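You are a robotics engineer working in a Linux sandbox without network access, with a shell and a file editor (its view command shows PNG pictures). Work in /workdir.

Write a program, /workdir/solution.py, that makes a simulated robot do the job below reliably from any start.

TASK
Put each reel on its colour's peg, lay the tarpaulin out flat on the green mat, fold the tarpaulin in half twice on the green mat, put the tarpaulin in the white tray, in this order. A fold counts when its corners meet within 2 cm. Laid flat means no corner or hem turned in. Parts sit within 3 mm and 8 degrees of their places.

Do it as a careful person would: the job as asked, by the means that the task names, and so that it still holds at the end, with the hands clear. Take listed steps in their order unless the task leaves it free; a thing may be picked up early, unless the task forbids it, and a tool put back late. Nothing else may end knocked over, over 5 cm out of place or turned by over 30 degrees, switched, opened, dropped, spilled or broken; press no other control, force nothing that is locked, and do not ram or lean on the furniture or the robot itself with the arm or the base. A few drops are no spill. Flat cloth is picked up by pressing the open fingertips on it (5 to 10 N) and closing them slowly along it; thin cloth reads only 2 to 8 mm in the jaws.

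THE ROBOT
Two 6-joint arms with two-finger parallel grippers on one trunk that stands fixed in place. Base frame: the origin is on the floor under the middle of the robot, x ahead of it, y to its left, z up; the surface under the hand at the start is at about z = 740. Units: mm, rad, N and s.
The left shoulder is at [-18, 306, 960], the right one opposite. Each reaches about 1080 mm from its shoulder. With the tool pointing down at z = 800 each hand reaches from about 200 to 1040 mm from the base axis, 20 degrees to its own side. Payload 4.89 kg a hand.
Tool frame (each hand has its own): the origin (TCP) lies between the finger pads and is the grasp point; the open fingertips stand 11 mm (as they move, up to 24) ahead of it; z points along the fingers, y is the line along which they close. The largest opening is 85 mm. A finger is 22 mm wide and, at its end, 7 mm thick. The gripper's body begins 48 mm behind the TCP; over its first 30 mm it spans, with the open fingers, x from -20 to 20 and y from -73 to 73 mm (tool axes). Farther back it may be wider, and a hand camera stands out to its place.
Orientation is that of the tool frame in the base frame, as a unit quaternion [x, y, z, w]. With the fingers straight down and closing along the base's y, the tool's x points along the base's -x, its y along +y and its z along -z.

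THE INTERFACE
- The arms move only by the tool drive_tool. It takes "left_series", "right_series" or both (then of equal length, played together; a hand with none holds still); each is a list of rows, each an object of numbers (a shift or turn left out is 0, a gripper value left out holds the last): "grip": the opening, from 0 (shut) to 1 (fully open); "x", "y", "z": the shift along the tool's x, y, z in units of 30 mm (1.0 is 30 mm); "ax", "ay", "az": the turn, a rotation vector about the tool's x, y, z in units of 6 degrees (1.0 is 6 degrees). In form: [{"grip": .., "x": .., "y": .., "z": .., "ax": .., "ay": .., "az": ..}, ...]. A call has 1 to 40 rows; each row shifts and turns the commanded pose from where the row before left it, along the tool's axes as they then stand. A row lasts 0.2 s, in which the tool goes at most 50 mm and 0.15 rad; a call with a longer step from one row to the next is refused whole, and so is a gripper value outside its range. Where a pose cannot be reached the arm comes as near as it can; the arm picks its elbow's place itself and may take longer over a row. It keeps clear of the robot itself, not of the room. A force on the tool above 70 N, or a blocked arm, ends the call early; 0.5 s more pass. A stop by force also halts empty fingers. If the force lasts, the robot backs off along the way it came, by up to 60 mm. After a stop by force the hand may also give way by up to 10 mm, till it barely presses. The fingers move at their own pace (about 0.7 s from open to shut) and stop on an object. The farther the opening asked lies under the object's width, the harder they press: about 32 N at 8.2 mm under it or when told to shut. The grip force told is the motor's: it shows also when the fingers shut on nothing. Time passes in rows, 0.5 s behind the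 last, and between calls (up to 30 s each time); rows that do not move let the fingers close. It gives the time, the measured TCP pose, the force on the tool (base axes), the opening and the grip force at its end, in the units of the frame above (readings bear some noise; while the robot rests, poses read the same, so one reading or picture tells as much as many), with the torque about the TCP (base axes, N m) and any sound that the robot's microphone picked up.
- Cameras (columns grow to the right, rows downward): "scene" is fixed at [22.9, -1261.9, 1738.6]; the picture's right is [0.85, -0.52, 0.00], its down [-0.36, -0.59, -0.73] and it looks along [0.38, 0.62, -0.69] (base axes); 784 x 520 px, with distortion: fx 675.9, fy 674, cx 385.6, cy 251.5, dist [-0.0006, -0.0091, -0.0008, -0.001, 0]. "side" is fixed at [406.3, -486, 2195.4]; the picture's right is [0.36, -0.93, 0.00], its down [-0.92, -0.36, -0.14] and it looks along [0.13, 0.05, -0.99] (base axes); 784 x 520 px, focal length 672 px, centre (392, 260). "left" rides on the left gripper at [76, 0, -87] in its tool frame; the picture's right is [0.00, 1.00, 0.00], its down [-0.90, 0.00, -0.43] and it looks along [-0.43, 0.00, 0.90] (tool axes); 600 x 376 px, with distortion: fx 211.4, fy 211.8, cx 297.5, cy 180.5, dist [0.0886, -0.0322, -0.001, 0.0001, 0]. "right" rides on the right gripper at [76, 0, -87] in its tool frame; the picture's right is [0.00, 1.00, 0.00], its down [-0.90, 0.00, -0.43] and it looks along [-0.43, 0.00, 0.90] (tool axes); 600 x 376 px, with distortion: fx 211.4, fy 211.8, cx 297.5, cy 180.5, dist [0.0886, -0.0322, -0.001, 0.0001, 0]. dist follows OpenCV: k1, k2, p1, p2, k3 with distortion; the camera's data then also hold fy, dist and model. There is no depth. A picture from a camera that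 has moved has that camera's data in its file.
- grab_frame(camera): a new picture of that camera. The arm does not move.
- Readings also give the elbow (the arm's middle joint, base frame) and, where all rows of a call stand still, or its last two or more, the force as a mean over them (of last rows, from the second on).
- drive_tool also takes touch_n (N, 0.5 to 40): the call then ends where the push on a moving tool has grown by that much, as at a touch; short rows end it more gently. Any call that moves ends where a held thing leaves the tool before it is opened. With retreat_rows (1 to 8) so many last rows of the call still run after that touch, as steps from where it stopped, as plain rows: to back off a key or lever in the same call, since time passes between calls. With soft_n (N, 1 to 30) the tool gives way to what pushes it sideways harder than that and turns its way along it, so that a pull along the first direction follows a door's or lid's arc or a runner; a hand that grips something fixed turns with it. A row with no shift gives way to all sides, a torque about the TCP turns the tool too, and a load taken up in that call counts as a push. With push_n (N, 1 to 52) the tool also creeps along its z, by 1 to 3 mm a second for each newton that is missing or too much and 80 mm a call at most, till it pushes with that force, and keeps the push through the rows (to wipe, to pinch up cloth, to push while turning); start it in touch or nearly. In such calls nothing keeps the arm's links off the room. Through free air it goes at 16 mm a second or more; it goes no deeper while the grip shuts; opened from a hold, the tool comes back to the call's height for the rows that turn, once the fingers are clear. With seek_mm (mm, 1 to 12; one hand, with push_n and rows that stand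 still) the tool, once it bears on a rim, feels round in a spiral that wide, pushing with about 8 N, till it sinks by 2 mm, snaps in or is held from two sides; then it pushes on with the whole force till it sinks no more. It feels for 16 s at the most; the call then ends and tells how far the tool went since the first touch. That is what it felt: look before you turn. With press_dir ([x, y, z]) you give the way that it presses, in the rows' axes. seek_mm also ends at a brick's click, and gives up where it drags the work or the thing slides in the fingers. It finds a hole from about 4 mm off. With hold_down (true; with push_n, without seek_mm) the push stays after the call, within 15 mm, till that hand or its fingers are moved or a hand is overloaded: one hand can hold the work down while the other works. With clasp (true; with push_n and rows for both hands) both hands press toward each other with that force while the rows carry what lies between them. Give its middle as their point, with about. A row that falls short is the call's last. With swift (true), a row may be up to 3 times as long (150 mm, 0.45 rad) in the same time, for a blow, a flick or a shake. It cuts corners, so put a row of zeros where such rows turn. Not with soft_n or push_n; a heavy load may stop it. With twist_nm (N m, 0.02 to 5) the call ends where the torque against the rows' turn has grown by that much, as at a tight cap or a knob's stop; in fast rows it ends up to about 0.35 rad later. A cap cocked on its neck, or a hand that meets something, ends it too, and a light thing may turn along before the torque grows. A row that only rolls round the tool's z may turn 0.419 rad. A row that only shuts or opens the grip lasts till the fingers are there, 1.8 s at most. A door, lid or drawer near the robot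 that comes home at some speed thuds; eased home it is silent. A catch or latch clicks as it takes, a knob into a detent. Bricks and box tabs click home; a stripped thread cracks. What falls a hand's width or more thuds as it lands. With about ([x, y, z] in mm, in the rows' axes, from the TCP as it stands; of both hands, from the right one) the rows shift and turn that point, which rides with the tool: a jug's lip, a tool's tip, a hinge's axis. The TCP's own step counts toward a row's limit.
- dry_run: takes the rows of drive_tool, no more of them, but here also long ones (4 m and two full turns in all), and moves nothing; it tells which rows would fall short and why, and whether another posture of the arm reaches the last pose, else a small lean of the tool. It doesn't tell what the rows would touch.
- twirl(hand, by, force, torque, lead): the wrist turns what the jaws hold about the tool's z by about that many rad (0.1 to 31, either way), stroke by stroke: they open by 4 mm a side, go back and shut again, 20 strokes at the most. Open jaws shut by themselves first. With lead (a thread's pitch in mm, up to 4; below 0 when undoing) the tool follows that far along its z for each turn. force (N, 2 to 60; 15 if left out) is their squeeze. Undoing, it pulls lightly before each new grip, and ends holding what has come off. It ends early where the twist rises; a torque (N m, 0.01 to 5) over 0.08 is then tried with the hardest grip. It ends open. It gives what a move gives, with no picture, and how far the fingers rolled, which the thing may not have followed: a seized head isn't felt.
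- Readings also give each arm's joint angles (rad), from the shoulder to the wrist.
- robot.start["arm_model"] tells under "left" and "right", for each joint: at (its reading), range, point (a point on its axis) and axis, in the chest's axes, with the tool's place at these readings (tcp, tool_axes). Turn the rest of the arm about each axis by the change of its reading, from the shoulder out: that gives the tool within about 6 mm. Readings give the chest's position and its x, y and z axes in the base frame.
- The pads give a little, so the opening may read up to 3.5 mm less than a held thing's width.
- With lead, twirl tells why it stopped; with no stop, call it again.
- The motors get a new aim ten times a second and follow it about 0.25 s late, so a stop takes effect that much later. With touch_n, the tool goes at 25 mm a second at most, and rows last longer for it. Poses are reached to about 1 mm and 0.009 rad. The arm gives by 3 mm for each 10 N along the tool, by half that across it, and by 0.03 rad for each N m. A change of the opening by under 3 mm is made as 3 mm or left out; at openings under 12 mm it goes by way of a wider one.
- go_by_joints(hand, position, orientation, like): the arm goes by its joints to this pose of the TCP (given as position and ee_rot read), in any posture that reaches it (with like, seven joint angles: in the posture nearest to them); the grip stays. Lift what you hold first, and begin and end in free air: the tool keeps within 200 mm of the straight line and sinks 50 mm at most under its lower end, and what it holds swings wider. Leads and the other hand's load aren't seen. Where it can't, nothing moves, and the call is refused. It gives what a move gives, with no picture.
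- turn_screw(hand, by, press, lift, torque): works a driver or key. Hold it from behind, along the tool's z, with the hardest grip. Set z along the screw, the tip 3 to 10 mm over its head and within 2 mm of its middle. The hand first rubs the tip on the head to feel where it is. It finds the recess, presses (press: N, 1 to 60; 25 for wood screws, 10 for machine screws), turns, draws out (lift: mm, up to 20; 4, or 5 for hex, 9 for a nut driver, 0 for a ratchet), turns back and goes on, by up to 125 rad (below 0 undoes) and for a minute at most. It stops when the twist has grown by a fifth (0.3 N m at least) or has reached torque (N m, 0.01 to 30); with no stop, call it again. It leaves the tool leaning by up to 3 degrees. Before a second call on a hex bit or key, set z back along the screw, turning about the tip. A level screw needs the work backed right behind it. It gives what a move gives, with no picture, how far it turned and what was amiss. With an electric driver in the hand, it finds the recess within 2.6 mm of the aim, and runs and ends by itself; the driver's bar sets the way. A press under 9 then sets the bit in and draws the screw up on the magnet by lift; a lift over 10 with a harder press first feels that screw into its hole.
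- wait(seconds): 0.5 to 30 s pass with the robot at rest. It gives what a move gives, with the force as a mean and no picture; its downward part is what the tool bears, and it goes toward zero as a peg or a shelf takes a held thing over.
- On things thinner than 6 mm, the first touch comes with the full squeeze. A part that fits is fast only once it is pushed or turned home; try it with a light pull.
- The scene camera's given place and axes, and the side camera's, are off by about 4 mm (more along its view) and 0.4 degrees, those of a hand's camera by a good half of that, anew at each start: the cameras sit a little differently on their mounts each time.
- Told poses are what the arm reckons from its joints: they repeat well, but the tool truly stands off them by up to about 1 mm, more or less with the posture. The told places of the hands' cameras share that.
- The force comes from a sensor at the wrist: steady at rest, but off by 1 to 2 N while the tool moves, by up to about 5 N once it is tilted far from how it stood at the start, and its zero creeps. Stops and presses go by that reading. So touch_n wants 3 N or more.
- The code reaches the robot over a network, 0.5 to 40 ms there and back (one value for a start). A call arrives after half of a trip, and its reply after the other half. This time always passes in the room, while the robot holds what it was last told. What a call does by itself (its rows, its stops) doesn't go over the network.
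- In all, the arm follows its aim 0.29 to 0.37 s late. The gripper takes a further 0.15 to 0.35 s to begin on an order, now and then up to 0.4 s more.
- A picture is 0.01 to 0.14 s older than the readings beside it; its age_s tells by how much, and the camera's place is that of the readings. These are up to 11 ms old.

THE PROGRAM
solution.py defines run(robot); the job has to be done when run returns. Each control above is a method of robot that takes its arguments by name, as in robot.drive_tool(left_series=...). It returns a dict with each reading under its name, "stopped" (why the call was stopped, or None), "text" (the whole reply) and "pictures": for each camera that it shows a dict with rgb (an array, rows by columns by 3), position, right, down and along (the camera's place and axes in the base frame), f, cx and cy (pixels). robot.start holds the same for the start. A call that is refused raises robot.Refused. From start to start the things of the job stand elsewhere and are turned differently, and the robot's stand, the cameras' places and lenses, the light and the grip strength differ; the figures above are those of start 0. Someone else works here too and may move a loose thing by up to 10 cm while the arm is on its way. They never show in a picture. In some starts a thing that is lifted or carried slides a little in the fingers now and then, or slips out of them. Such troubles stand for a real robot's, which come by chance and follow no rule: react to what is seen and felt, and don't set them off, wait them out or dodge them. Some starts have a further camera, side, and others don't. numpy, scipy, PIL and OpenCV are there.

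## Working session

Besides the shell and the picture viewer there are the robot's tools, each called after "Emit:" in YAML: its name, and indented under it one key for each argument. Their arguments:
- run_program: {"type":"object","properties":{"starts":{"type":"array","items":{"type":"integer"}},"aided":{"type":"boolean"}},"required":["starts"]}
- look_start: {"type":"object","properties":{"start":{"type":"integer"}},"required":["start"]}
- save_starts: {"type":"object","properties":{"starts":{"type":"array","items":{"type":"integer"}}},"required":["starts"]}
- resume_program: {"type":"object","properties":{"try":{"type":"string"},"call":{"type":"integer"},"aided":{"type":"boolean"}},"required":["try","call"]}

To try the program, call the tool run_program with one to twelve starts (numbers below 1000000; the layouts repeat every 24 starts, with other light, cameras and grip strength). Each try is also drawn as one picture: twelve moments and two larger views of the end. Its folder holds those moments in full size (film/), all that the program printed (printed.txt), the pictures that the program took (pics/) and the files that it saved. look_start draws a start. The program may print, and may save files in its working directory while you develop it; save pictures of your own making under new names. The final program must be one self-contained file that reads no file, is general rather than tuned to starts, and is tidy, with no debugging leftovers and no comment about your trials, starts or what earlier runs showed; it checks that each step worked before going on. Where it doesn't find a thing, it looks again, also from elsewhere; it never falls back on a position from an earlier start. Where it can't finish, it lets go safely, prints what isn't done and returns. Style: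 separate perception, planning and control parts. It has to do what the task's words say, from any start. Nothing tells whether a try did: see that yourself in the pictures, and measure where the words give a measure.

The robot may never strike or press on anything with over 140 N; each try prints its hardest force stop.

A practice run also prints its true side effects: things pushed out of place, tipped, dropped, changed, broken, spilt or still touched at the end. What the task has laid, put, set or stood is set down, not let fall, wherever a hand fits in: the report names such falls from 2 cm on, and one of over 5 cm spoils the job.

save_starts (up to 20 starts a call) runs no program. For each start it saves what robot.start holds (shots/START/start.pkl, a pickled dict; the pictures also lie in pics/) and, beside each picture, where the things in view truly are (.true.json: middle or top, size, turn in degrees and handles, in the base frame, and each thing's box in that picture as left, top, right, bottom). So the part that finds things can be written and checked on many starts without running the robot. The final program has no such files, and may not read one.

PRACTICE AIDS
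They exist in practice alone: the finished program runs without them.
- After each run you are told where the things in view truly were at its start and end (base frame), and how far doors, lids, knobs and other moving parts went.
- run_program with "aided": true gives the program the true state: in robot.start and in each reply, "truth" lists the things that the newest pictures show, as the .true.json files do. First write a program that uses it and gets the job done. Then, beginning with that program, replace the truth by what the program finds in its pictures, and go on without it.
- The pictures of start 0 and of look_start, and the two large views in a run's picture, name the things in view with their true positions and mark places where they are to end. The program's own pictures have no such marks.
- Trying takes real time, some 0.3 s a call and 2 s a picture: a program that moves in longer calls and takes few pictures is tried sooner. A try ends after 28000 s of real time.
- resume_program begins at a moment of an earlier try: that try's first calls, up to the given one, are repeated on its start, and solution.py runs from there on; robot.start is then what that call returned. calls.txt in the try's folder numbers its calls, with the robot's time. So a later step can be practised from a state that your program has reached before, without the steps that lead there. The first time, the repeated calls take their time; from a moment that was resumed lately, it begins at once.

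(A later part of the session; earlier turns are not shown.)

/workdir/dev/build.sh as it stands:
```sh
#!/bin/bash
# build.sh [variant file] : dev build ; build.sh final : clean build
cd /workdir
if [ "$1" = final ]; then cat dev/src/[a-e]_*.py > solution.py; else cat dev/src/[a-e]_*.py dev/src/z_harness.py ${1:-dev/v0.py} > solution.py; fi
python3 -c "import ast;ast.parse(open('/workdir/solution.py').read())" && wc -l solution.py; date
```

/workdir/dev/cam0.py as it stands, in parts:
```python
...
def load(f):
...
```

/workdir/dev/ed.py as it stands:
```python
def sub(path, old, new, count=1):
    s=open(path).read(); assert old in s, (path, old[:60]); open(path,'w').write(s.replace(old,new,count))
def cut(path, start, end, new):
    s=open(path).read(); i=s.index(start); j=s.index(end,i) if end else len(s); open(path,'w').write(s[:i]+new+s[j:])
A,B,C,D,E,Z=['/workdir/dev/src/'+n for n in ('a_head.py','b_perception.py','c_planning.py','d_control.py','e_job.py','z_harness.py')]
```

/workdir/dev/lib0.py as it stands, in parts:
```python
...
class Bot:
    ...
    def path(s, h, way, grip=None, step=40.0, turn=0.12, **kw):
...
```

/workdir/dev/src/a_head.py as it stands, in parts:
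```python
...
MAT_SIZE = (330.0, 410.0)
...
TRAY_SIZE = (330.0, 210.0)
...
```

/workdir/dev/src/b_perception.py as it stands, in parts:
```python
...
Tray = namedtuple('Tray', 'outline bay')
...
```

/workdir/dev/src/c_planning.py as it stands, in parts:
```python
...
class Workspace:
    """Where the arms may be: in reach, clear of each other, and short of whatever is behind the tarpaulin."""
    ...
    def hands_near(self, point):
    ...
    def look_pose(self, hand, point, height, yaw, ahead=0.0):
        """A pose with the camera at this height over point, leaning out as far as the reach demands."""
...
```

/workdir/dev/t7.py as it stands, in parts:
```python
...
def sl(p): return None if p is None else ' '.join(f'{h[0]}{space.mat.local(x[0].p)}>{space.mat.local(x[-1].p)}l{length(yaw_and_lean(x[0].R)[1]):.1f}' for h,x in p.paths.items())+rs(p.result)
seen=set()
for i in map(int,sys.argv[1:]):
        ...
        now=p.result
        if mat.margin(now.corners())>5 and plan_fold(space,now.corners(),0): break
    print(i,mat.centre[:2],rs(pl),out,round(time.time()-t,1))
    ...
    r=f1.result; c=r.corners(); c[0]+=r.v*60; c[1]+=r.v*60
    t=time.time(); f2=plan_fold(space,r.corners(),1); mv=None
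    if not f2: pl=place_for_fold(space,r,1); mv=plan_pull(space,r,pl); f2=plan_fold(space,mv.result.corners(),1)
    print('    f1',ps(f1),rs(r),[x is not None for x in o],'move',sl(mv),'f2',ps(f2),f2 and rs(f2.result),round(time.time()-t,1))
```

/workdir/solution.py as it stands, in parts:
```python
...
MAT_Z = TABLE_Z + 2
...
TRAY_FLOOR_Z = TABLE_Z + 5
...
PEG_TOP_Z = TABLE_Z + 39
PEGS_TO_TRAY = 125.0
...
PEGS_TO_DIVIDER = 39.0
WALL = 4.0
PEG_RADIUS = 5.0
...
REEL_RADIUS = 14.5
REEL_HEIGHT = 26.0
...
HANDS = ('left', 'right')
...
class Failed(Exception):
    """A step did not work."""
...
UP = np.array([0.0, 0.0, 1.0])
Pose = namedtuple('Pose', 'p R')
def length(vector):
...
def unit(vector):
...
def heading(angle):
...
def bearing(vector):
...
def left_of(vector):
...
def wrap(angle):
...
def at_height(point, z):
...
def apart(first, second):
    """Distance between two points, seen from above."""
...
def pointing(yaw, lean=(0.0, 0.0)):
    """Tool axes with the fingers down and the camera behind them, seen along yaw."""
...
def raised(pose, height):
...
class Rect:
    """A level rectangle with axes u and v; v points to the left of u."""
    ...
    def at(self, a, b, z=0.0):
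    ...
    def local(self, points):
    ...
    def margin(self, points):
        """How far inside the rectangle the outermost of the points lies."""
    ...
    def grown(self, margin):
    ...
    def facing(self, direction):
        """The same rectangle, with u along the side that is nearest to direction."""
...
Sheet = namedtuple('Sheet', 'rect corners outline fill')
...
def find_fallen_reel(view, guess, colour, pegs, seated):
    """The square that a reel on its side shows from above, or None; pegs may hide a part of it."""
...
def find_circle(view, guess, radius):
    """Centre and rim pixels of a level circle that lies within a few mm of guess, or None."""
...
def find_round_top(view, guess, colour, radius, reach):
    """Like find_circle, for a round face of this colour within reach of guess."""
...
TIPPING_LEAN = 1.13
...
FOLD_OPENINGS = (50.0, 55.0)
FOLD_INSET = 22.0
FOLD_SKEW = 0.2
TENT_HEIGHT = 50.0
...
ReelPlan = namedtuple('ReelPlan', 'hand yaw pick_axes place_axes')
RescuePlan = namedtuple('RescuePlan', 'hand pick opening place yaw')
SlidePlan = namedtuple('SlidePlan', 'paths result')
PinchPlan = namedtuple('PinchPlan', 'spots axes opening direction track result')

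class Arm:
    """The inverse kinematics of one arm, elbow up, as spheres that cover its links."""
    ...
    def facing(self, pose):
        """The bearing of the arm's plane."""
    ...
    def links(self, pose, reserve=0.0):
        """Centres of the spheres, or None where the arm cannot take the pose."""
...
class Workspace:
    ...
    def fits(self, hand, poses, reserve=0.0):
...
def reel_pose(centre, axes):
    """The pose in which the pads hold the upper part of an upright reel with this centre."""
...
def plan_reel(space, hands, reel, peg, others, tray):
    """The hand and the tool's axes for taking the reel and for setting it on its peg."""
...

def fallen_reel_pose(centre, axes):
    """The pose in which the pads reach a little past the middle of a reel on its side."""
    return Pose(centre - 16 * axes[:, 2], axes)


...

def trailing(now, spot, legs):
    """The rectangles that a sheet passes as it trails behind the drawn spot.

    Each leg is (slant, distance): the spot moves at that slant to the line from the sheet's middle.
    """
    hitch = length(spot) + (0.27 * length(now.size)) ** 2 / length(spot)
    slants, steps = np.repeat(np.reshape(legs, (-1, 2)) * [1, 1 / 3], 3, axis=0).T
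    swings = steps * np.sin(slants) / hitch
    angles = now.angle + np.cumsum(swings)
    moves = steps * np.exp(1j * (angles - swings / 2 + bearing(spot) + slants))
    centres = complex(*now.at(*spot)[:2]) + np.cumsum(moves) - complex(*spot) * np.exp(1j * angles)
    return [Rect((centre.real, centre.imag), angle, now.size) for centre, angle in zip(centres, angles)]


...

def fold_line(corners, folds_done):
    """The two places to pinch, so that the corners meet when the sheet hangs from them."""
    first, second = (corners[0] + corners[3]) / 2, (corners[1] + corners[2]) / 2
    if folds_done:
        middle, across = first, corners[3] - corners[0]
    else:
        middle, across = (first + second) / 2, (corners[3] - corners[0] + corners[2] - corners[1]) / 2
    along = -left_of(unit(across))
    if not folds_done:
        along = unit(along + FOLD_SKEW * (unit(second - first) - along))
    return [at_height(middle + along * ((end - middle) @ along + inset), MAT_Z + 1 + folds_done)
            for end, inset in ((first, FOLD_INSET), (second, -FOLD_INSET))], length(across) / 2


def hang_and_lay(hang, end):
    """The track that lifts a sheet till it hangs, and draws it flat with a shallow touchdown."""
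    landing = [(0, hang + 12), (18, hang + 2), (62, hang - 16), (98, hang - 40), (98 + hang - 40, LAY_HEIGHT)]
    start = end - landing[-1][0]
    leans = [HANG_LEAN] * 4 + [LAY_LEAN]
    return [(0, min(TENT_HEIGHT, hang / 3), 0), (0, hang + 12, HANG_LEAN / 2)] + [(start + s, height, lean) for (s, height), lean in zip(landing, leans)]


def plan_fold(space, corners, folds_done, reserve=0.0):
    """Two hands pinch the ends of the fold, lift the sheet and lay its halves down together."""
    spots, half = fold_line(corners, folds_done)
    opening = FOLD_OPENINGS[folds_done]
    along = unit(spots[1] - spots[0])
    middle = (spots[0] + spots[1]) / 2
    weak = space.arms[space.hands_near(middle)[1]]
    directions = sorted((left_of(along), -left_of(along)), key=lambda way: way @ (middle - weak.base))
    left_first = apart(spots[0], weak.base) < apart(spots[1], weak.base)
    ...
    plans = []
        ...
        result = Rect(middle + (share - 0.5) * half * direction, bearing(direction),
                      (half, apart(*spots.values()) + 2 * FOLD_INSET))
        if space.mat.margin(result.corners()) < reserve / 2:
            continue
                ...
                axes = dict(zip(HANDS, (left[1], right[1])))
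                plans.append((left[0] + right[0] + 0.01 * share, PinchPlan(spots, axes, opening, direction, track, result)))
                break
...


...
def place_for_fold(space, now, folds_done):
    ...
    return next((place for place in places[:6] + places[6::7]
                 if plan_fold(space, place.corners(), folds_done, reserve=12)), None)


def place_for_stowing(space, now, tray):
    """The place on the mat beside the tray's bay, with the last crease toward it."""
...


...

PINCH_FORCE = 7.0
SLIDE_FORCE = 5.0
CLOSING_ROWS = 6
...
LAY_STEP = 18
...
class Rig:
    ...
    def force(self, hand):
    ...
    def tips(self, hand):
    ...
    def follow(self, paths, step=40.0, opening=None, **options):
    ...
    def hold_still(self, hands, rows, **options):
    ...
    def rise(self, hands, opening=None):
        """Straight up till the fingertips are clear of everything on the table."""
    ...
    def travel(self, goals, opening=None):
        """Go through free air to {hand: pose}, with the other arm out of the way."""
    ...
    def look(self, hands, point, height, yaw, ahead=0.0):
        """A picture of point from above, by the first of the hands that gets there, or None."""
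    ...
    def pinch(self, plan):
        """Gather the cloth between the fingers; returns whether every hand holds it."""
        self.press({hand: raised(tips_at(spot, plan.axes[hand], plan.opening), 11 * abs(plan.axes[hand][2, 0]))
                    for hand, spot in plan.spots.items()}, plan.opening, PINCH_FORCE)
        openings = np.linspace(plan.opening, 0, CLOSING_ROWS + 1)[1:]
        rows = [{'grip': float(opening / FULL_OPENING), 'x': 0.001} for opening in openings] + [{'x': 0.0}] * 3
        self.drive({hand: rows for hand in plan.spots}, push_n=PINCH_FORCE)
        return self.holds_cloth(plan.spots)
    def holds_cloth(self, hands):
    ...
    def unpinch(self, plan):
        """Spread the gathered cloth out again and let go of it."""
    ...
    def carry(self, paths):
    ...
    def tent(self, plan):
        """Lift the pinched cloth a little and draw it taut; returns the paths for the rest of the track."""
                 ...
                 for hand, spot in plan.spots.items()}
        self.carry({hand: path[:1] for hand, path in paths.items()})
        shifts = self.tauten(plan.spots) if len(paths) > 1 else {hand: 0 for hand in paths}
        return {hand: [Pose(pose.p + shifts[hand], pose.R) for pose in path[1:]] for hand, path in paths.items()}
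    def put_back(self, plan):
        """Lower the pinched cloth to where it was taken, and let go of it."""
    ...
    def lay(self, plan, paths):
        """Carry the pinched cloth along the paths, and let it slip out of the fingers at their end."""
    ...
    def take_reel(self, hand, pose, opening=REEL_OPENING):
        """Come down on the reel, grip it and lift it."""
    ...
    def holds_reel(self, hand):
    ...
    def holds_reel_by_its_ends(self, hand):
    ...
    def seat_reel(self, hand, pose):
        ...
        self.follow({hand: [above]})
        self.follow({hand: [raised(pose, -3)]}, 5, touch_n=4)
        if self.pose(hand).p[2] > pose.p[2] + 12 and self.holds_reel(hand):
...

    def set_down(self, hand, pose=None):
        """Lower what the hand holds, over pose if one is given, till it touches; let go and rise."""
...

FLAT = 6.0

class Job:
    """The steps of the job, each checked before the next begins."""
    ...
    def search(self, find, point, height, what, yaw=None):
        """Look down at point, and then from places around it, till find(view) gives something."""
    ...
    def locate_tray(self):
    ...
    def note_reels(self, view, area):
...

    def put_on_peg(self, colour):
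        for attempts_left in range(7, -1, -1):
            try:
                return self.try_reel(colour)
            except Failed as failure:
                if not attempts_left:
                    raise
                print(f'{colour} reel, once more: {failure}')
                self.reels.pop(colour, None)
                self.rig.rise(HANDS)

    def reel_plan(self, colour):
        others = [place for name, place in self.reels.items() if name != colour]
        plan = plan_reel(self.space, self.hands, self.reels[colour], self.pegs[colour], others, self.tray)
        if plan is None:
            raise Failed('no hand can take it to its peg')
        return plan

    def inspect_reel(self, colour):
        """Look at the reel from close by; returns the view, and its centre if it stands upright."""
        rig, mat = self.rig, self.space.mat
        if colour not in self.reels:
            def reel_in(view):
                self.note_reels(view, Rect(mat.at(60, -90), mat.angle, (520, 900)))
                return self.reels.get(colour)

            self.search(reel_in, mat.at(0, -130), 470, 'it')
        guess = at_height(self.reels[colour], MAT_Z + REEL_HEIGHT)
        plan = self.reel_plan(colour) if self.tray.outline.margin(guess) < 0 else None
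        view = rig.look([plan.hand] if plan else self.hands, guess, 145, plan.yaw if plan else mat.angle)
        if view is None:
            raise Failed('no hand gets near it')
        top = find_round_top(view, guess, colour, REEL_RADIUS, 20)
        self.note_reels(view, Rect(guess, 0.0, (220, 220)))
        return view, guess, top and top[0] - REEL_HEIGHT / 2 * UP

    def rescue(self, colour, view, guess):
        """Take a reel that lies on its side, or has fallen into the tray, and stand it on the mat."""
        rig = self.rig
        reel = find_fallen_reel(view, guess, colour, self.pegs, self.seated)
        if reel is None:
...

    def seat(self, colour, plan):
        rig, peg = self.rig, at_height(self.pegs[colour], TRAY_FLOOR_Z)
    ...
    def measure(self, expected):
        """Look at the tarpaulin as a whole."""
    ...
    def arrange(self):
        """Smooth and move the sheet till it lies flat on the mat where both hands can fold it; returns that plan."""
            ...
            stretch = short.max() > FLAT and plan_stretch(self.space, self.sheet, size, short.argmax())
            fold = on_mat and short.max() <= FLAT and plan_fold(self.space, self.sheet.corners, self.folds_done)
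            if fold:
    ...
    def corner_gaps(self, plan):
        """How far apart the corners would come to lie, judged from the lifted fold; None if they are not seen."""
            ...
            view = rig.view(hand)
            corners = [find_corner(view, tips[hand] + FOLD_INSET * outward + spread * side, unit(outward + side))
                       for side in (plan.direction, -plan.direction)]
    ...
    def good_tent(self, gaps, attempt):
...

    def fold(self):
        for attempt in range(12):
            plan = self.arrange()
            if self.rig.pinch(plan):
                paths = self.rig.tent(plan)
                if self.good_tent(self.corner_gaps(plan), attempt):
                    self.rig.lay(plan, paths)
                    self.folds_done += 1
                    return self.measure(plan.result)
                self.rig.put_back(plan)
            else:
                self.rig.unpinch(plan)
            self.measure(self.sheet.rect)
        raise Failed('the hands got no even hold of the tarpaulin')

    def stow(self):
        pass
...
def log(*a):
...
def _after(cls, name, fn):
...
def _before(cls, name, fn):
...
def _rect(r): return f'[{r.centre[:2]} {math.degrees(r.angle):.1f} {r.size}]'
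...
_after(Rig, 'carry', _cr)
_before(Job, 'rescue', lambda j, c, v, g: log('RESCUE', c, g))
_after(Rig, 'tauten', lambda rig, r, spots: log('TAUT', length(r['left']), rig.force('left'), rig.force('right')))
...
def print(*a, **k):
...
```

```bash
cd /workdir && cat > /tmp/e.py <<'EOF'
exec(open('dev/ed.py').read())
# ---- reels
sub(C, "RescuePlan = namedtuple('RescuePlan', 'hand pick opening place yaw')", "RescuePlan = namedtuple('RescuePlan', 'hand pick lean opening place yaw')")
cut(C, "def fallen_reel_pose(", "def trailing(", '''def rescue_pose(centre, yaw, lean=0.0):
    """The pose in which the pads reach a little past the reel's middle; a lean leaves the camera uppermost."""
    axes = pointing(yaw, -lean * heading(yaw))
    return Pose(centre - 16 * axes[:, 2] + 4 * lean * UP, axes)


def plan_rescue(space, hands, reel, upright, columns, tray):
    """How to take a fallen or far reel from among the columns, each (place, radius), and where to put it down."""
    def finger_room(centre, yaw, opening):
        fingers = [Rect(centre + side * (opening / 2 + 4) * left_of(heading(yaw)), yaw, (22, 8)) for side in (-1, 1)]
        rooms = [length(np.maximum(abs(finger.local(place)) - finger.size / 2, 0)) - radius
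                 for finger in fingers for place, radius in columns]
        for corner in np.vstack([finger.corners() for finger in fingers]):
            inside = tray.outline.margin(corner)
            divider = abs(tray.outline.local(corner)[0] + PEGS_TO_TRAY - PEGS_TO_DIVIDER) if inside > 0 else math.inf
            rooms.append(min(abs(inside - WALL / 2), divider) - WALL / 2)
        return min(rooms + [8])

    z = (TRAY_FLOOR_Z if tray.outline.margin(reel.centre) > 0 else MAT_Z) + REEL_RADIUS
    yaws = reel.angle + np.linspace(0, 2 * math.pi, 24 if upright else 4, endpoint=False)
    picks = []
    for yaw, shift, opening in itertools.product(yaws, [0] if upright else np.linspace(-9, 9, 7), (44.0, 35.0)):
        centre = at_height(reel.centre + shift * heading(yaw), z)
        room = finger_room(centre, yaw, opening)
        if room > -1.5:
            picks.append((room - 0.2 * abs(shift) + 0.05 * opening, centre, yaw, opening))
    picks.sort(key=lambda option: -option[0])
    for lean, (_, centre, yaw, opening), hand in itertools.product((0, 0.3, -0.3, 0.6, 0.9), picks, hands):
        pick = rescue_pose(centre, yaw, lean)
        if space.fits(hand, [pick, raised(pick, 60)], reserve=5):
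            leans = [lean] if upright or lean else [0, TIPPING_LEAN]
            place = _free_place(space, hand, leans, [place for place, _ in columns])
            if place:
                return RescuePlan(hand, pick, lean, opening, *place)
    return None


def _free_place(space, hand, leans, others):
    """The place on the mat and the yaw that give the leaning hand most room."""
    options = []
    for a, b, yaw in itertools.product(range(-120, 41, 40), range(-120, 81, 40), np.radians(range(0, 360, 45))):
        place = space.mat.at(a, b, MAT_Z + REEL_RADIUS)
        body = [place + distance * heading(yaw) for distance in (0, 50, 100)]
        room = min(apart(point, other) for point in body for other in others)
        options.append((min(room, 110, 2 * space.mat.grown(30).margin(body[-1])) - 0.05 * math.hypot(a, b), place, yaw))
    for _, place, yaw in sorted(options, key=lambda option: -option[0]):
        poses = [raised(rescue_pose(place, yaw, lean), height) for height in (60, 0) for lean in leans]
        if space.fits(hand, poses, reserve=15):
            if np.min((space.arms[hand].links(poses[-1])[:, 2] - Arm.RADII)[:7]) > PEG_TOP_Z + 10:
                return place, yaw
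    return None


''')
cut(E, "    def put_on_peg(self, colour):", "    def seat(self, colour, plan):", '''    def put_on_peg(self, colour):
        for _ in range(8):
            try:
                square, centre = self.inspect_reel(colour)
                plan = centre is not None and self.reel_plan(colour)
                if plan:
                    return self.carry_reel(colour, plan)
                self.rescue(colour, square, centre is not None)
            except Failed as failure:
                print(f'The {colour} reel: {failure}.')
                self.reels.pop(colour, None)
                self.rig.rise(HANDS)
        raise Failed(f'the {colour} reel could not be put on its peg')

    def reel_plan(self, colour):
        """The plan for taking the reel straight to its peg, or None."""
        if self.tray.outline.margin(self.reels[colour]) > 0:
            return None
        others = [place for name, place in self.reels.items() if name != colour]
        return plan_reel(self.space, self.hands, self.reels[colour], self.pegs[colour], others, self.tray)

    def inspect_reel(self, colour):
        """Look at the reel from close by; returns the square it covers, and its centre if it stands upright."""
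        mat = self.space.mat

        def reel_in(view):
            self.note_reels(view, Rect(mat.at(60, -90), mat.angle, (520, 900)))
            return self.reels.get(colour)

        if colour not in self.reels:
            self.search(reel_in, mat.at(0, -130), 470, 'it')
        for _ in range(3):
            guess, plan = at_height(self.reels[colour], MAT_Z + REEL_HEIGHT), self.reel_plan(colour)
            view = self.rig.look([plan.hand] if plan else self.hands, guess, 145, plan.yaw if plan else mat.angle)
            if view is None:
                raise Failed('no hand gets near it')
            del self.reels[colour]
            self.note_reels(view, Rect(guess, 0.0, (280, 280)))
            top = find_round_top(view, guess, colour, REEL_RADIUS, 20)
            square = None if top else find_fallen_reel(view, guess, colour, self.pegs, self.seated)
            top = top or square and find_circle(view, at_height(square.centre, guess[2] + 1), REEL_RADIUS)
            if top:
                self.reels[colour] = centre = at_height(top[0], MAT_Z + REEL_HEIGHT / 2)
                return Rect(centre, 0.0, (2 * REEL_RADIUS,) * 2), centre
            if square:
                self.reels[colour] = square.centre
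                if apart(square.centre, guess) < 12:
                    return square, None
            if colour not in self.reels:
                break
        raise Failed('it is no longer where it was seen')

    def rescue(self, colour, square, upright):
        """Bring a reel that is far off, in the tray or on its side to the middle of the mat, and stand it up."""
        rig = self.rig
        columns = [(peg, REEL_RADIUS if name in self.seated else PEG_RADIUS) for name, peg in self.pegs.items()]
        columns += [(place, REEL_RADIUS + 3) for name, place in self.reels.items() if name != colour]
        plan = plan_rescue(self.space, self.hands, square, upright, columns, self.tray)
        if plan is None:
            raise Failed('the fingers cannot get round it')
        hand, pose = plan.hand, rescue_pose(plan.place, plan.yaw, plan.lean)
        rig.take_reel(hand, plan.pick, plan.opening)
        if not upright and not plan.lean:
            if rig.holds_reel_by_its_ends(hand):
                quarter = math.copysign(math.pi / 2, wrap(self.space.arms[hand].facing(pose) - plan.yaw))
                rig.set_down(hand, rescue_pose(plan.place, plan.yaw + quarter))
                rig.take_reel(hand, pose)
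            rig.travel({hand: Pose(at_height(pose.p, rig.pose(hand).p[2]), pose.R)})
            pose = rescue_pose(plan.place, plan.yaw, TIPPING_LEAN)
        rig.set_down(hand, pose)
        self.reels[colour] = plan.place

    def carry_reel(self, colour, plan):
        rig = self.rig
        pick = reel_pose(self.reels[colour], plan.pick_axes)
        rig.take_reel(plan.hand, pick)
        try:
            self.seat(colour, plan)
        except Failed:
            if rig.holds_reel(plan.hand):
                rig.rise([plan.hand])
                rig.set_down(plan.hand, pick)
                self.locate_tray()
            raise
        self.seated.add(colour)
        del self.reels[colour]

''')
cut(D, "        self.follow({hand: [raised(pose, -3)]}, 5, touch_n=4)", "    def set_down(", '''        for attempt in range(4):
            self.follow({hand: [raised(pose, -3)]}, 5, touch_n=4 + attempt)
            left = self.pose(hand).p[2] - pose.p[2]
            if left < 4 or not self.holds_reel(hand):
                return left < 4
            if attempt == 1 and left > PEG_TOP_Z - TRAY_FLOOR_Z - 4:
                self.hold_still([hand], 3, push_n=6, seek_mm=4, press_dir=list(-pose.R[2]))
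        return False

''')
# ---- folds
sub(C, "FOLD_INSET = 22.0\nFOLD_SKEW = 0.2", "FOLD_INSETS = (12.0, 22.0)\nFOLD_FORCES = (7.0, 10.0)\nFOLD_SKEW = 0.3")
sub(C, "'spots axes opening direction track result'", "'spots axes opening force direction track result'")
cut(C, "def fold_line(", "def hang_and_lay(", '''def fold_line(sheet, folds_done):
    """The two places to pinch, so that the corners meet when the sheet hangs from them, and half its length."""
    corners = sheet.corners
    first, second = (corners[0] + corners[3]) / 2, (corners[1] + corners[2]) / 2
    if folds_done:
        middle, across = first, corners[3] - corners[0]
    else:
        middle, across = (first + second) / 2, (corners[3] - corners[0] + corners[2] - corners[1]) / 2
    along = -left_of(unit(across))
    if not folds_done:
        along = unit(along + FOLD_SKEW * (unit(second - first) - along))
    reach, aside = Rect(middle, bearing(along), (0, 0)).local(sheet.outline).T
    spots = []
    for end, inward in ((first, 1), (second, -1)):
        hem = reach[(abs(aside) < 25) & (abs(reach - (end - middle) @ along) < 30)]
        edge = np.median(hem) if len(hem) else (end - middle) @ along
        spots.append(at_height(middle + along * (edge + inward * FOLD_INSETS[folds_done]), MAT_Z + 1 + folds_done))
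    return spots, length(across) / 2


''')
sub(C, "def plan_fold(space, corners, folds_done, reserve=0.0):", "def plan_fold(space, sheet, folds_done, reserve=0.0):")
sub(C, "fold_line(corners, folds_done)\n    opening", "fold_line(sheet, folds_done)\n    opening")
sub(C, "+ 2 * FOLD_INSET))", "+ 2 * FOLD_INSETS[folds_done]))")
sub(C, "PinchPlan(spots, axes, opening, direction, track, result)))", "PinchPlan(spots, axes, opening, FOLD_FORCES[folds_done], direction, track, result)))")
sub(C, "plan_fold(space, place.corners(), folds_done, reserve=12)", "plan_fold(space, Sheet(place, place.corners(), place.corners(), 1.0), folds_done, reserve=12)")
cut(C, "def place_for_stowing(", None, "")
sub(D, "PINCH_FORCE = 7.0\n", "")
sub(D, "plan.opening, PINCH_FORCE)", "plan.opening, plan.force)")
sub(D, "push_n=PINCH_FORCE)", "push_n=plan.force)")
sub(E, "plan_fold(self.space, self.sheet.corners, self.folds_done)", "plan_fold(self.space, self.sheet, self.folds_done)")
sub(E, "tips[hand] + FOLD_INSET * outward", "tips[hand] + 18 * outward")
sub(E, "FLAT = 6.0", "FLAT = 10.0")
cut(E, "    def fold(self):", "    def stow(self):", '''    def fold(self):
        for attempt in range(6):
            plan = self.arrange()
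            if self.rig.pinch(plan):
                paths = self.rig.tent(plan)
                if paths and self.good_tent(self.corner_gaps(plan), attempt):
                    self.rig.lay(plan, paths)
                    self.folds_done += 1
                    return self.measure(plan.result)
                self.rig.put_back(plan)
            else:
                self.rig.unpinch(plan)
            self.measure(self.sheet.rect)
        raise Failed('the hands got no even hold of the tarpaulin')

''')
sub(D, """        self.carry({hand: path[:1] for hand, path in paths.items()})
""", """        if self.follow({hand: path[:1] for hand, path in paths.items()}, LAY_STEP) or not self.holds_cloth(paths):
            return None
""")
sub(Z, "_before(Job, 'rescue', lambda j, c, v, g: log('RESCUE', c, g))", """_before(Job, 'rescue', lambda j, c, sq, up: log('RESCUE', c, _rect(sq), up))
_after(Rig, 'press', lambda rig, r, poses, o, f: log('PRESS', o, f, {h[0]: (rig.force(h), (rig.pose(h).R.T @ rig.readings[h + '_torque'] * 1000).round(), round(rig.tips(h)[2] - MAT_Z, 1), round(1000 * rig.pose(h).R[2, 1])) for h in poses}))""")
EOF
python3 /tmp/e.py && cat > dev/v2.py <<'EOF'

_V = {1: (9, 42, 7, 18, 48, 8), 4: (14, 42, 12, 28, 66, 15), 8: (9, 54, 12, 18, 66, 24), 10: (14, 54, 7, 28, 48, 24), 18: (9, 42, 12, 28, 48, 15), 22: (14, 42, 7, 18, 66, 8),
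      23: (9, 54, 7, 18, 48, 15), 0: (14, 54, 12, 28, 66, 8), 3: (9, 42, 7, 28, 66, 24), 7: (14, 42, 12, 18, 48, 24), 11: (9, 54, 12, 18, 66, 15), 14: (14, 54, 7, 28, 48, 8)}
def variant(k):
    i1, w1, f1, i2, w2, f2 = map(float, _V[k])
    import os; log('CWD', os.getcwd())
    return {'WATCH': True, 'FOLD_INSETS': (i1, i2), 'FOLD_OPENINGS': (w1, w2), 'FOLD_FORCES': (f1, f2)}
Job.good_tent = lambda self, gaps, attempt: True
EOF
dev/build.sh dev/v2.py; python3 -m pyflakes solution.py 2>/dev/null | head; sed -i 's/plan_fold(space,now.corners(),0)/plan_fold(space,S(now),0)/g; s/plan_fold(space,r.corners(),1)/plan_fold(space,S(r),1)/; s/plan_fold(space,mv.result.corners(),1)/plan_fold(space,S(mv.result),1)/; s/^seen=set()/seen=set(); S=lambda r: Sheet(r,r.corners(),r.corners(),1)/' dev/t7.py; python3 dev/t7.py 0 23 11 2>&1 | cut -c1-250
```

```text
1529 solution.py
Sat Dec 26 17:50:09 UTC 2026
0 [ 636. -438.] [[-12.   0.] -0] ['r[170. 221.]>[-113. -146.]l0.0[[-12.  -0.] 0]'] 0.9
    f1 l:[-135.   -0.] l0.2 r:[111.  -0.] l0.0 [[-12.  54.] 90] [False, False, True, True, True] move r[-12.  -2.]>[-118.   22.]l0.0[[-62.  22.] -0] f2 l:[-130.   22.] l0.1 r:[ 6. 21.] l0.2 [[-62.  42.] 90] 2.4
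23 [810. 240.] [[-12.  12.] 0] ['l[151. 224.]>[-113. -130.]l0.2[[-12.  12.] 0]'] 1.0
    f1 l:[111.  12.] l0.3 r:[-135.   12.] l0.3 [[-12. -96.] -90] [True, True, True, True, True] move None f2 l:[-12. -28.] l0.0 r:[ -12. -164.] l0.2 [[-93. -96.] -180] 0.1
11 [810. 240.] [[-12.  12.] 0] ['l[190. 209.]>[-113. -130.]l0.2[[-12.  12.] 0]'] 1.0
```

```bash
cd /workdir && cat > dev/t10.py <<'EOF'
exec(open('/workdir/dev/lp.py').read())
for i,pts in ((23,[(936,74),(1000,100),(1030,250),(1000,-20),(900,-95)]),(0,[(800,-600),(850,-500),(420,-300)]),(8,[(380,100),(400,-50)])):
    s=pickle.load(open(f'shots/{i}/start.pkl','rb')); T={}
    for f in glob.glob(f'shots/{i}/pics/*true.json'):
        for t in json.load(open(f))['things']: T.setdefault(t['name'],t)
    mat=Rect(T['green mat']['top'],math.radians(T['green mat']['yaw']+90),MAT_SIZE); space=Workspace(s,mat,np.array(T['tarpaulin']['centre']))
    tray=Tray(Rect(mat.at(5,-335),mat.angle,TRAY_SIZE),None); hands=space.hands_near(mat.centre)
    pegs=[mat.at(-120,-335+d) for d in (-73,-24,24,73)]
    for p in pts:
        c=np.array([*p,755.]); t=time.time()
        a=plan_reel(space,hands,c,pegs[0],[],tray); o=[]
        for up in (True,False):
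            r=plan_rescue(space,hands,Rect(c,0.3,(29,29)),up,[(q,5) for q in pegs],tray); o.append(r and (r.hand,r.lean,mat.local(r.place).round(),round(r.yaw,1)))
        print(i,p,a and a.hand,o,[space.look_pose(h,at_height(c,768),145,mat.angle) is not None for h in hands],round(time.time()-t,1))
EOF
python3 dev/t10.py
```

```text
23 (936, 74) None [('left', 0.3, array([0., 0.]), np.float64(0.0)), ('left', 0.3, array([0., 0.]), np.float64(0.0))] [True, False] 0.1
23 (1000, 100) None [('left', 0.6, array([0., 0.]), np.float64(0.8)), ('left', 0.6, array([0., 0.]), np.float64(0.8))] [True, False] 0.1
23 (1030, 250) None [('left', 0.6, array([0., 0.]), np.float64(0.8)), ('left', 0.6, array([0., 0.]), np.float64(0.8))] [True, False] 0.1
23 (1000, -20) None [('right', 0.6, array([-40.,   0.]), np.float64(3.1)), None] [False, False] 0.1
23 (900, -95) right [('right', 0.3, array([-40., -40.]), np.float64(3.1)), ('right', 0, array([ -80., -120.]), np.float64(2.4))] [True, True] 0.1
0 (800, -600) right [('right', 0, array([0., 0.]), np.float64(0.0)), ('right', 0, array([0., 0.]), np.float64(0.0))] [True, False] 0.0
0 (850, -500) right [('right', 0, array([0., 0.]), np.float64(0.0)), ('right', 0, array([0., 0.]), np.float64(0.0))] [True, False] 0.0
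0 (420, -300) right [('right', 0, array([0., 0.]), np.float64(0.0)), ('right', 0, array([0., 0.]), np.float64(0.0))] [True, True] 0.0
8 (380, 100) left [('left', 0, array([0., 0.]), np.float64(0.0)), ('left', 0, array([0., 0.]), np.float64(0.0))] [True, True] 0.0
8 (400, -50) left [('left', 0, array([0., 0.]), np.float64(0.0)), ('left', 0, array([0., 0.]), np.float64(0.0))] [True, True] 0.0
```

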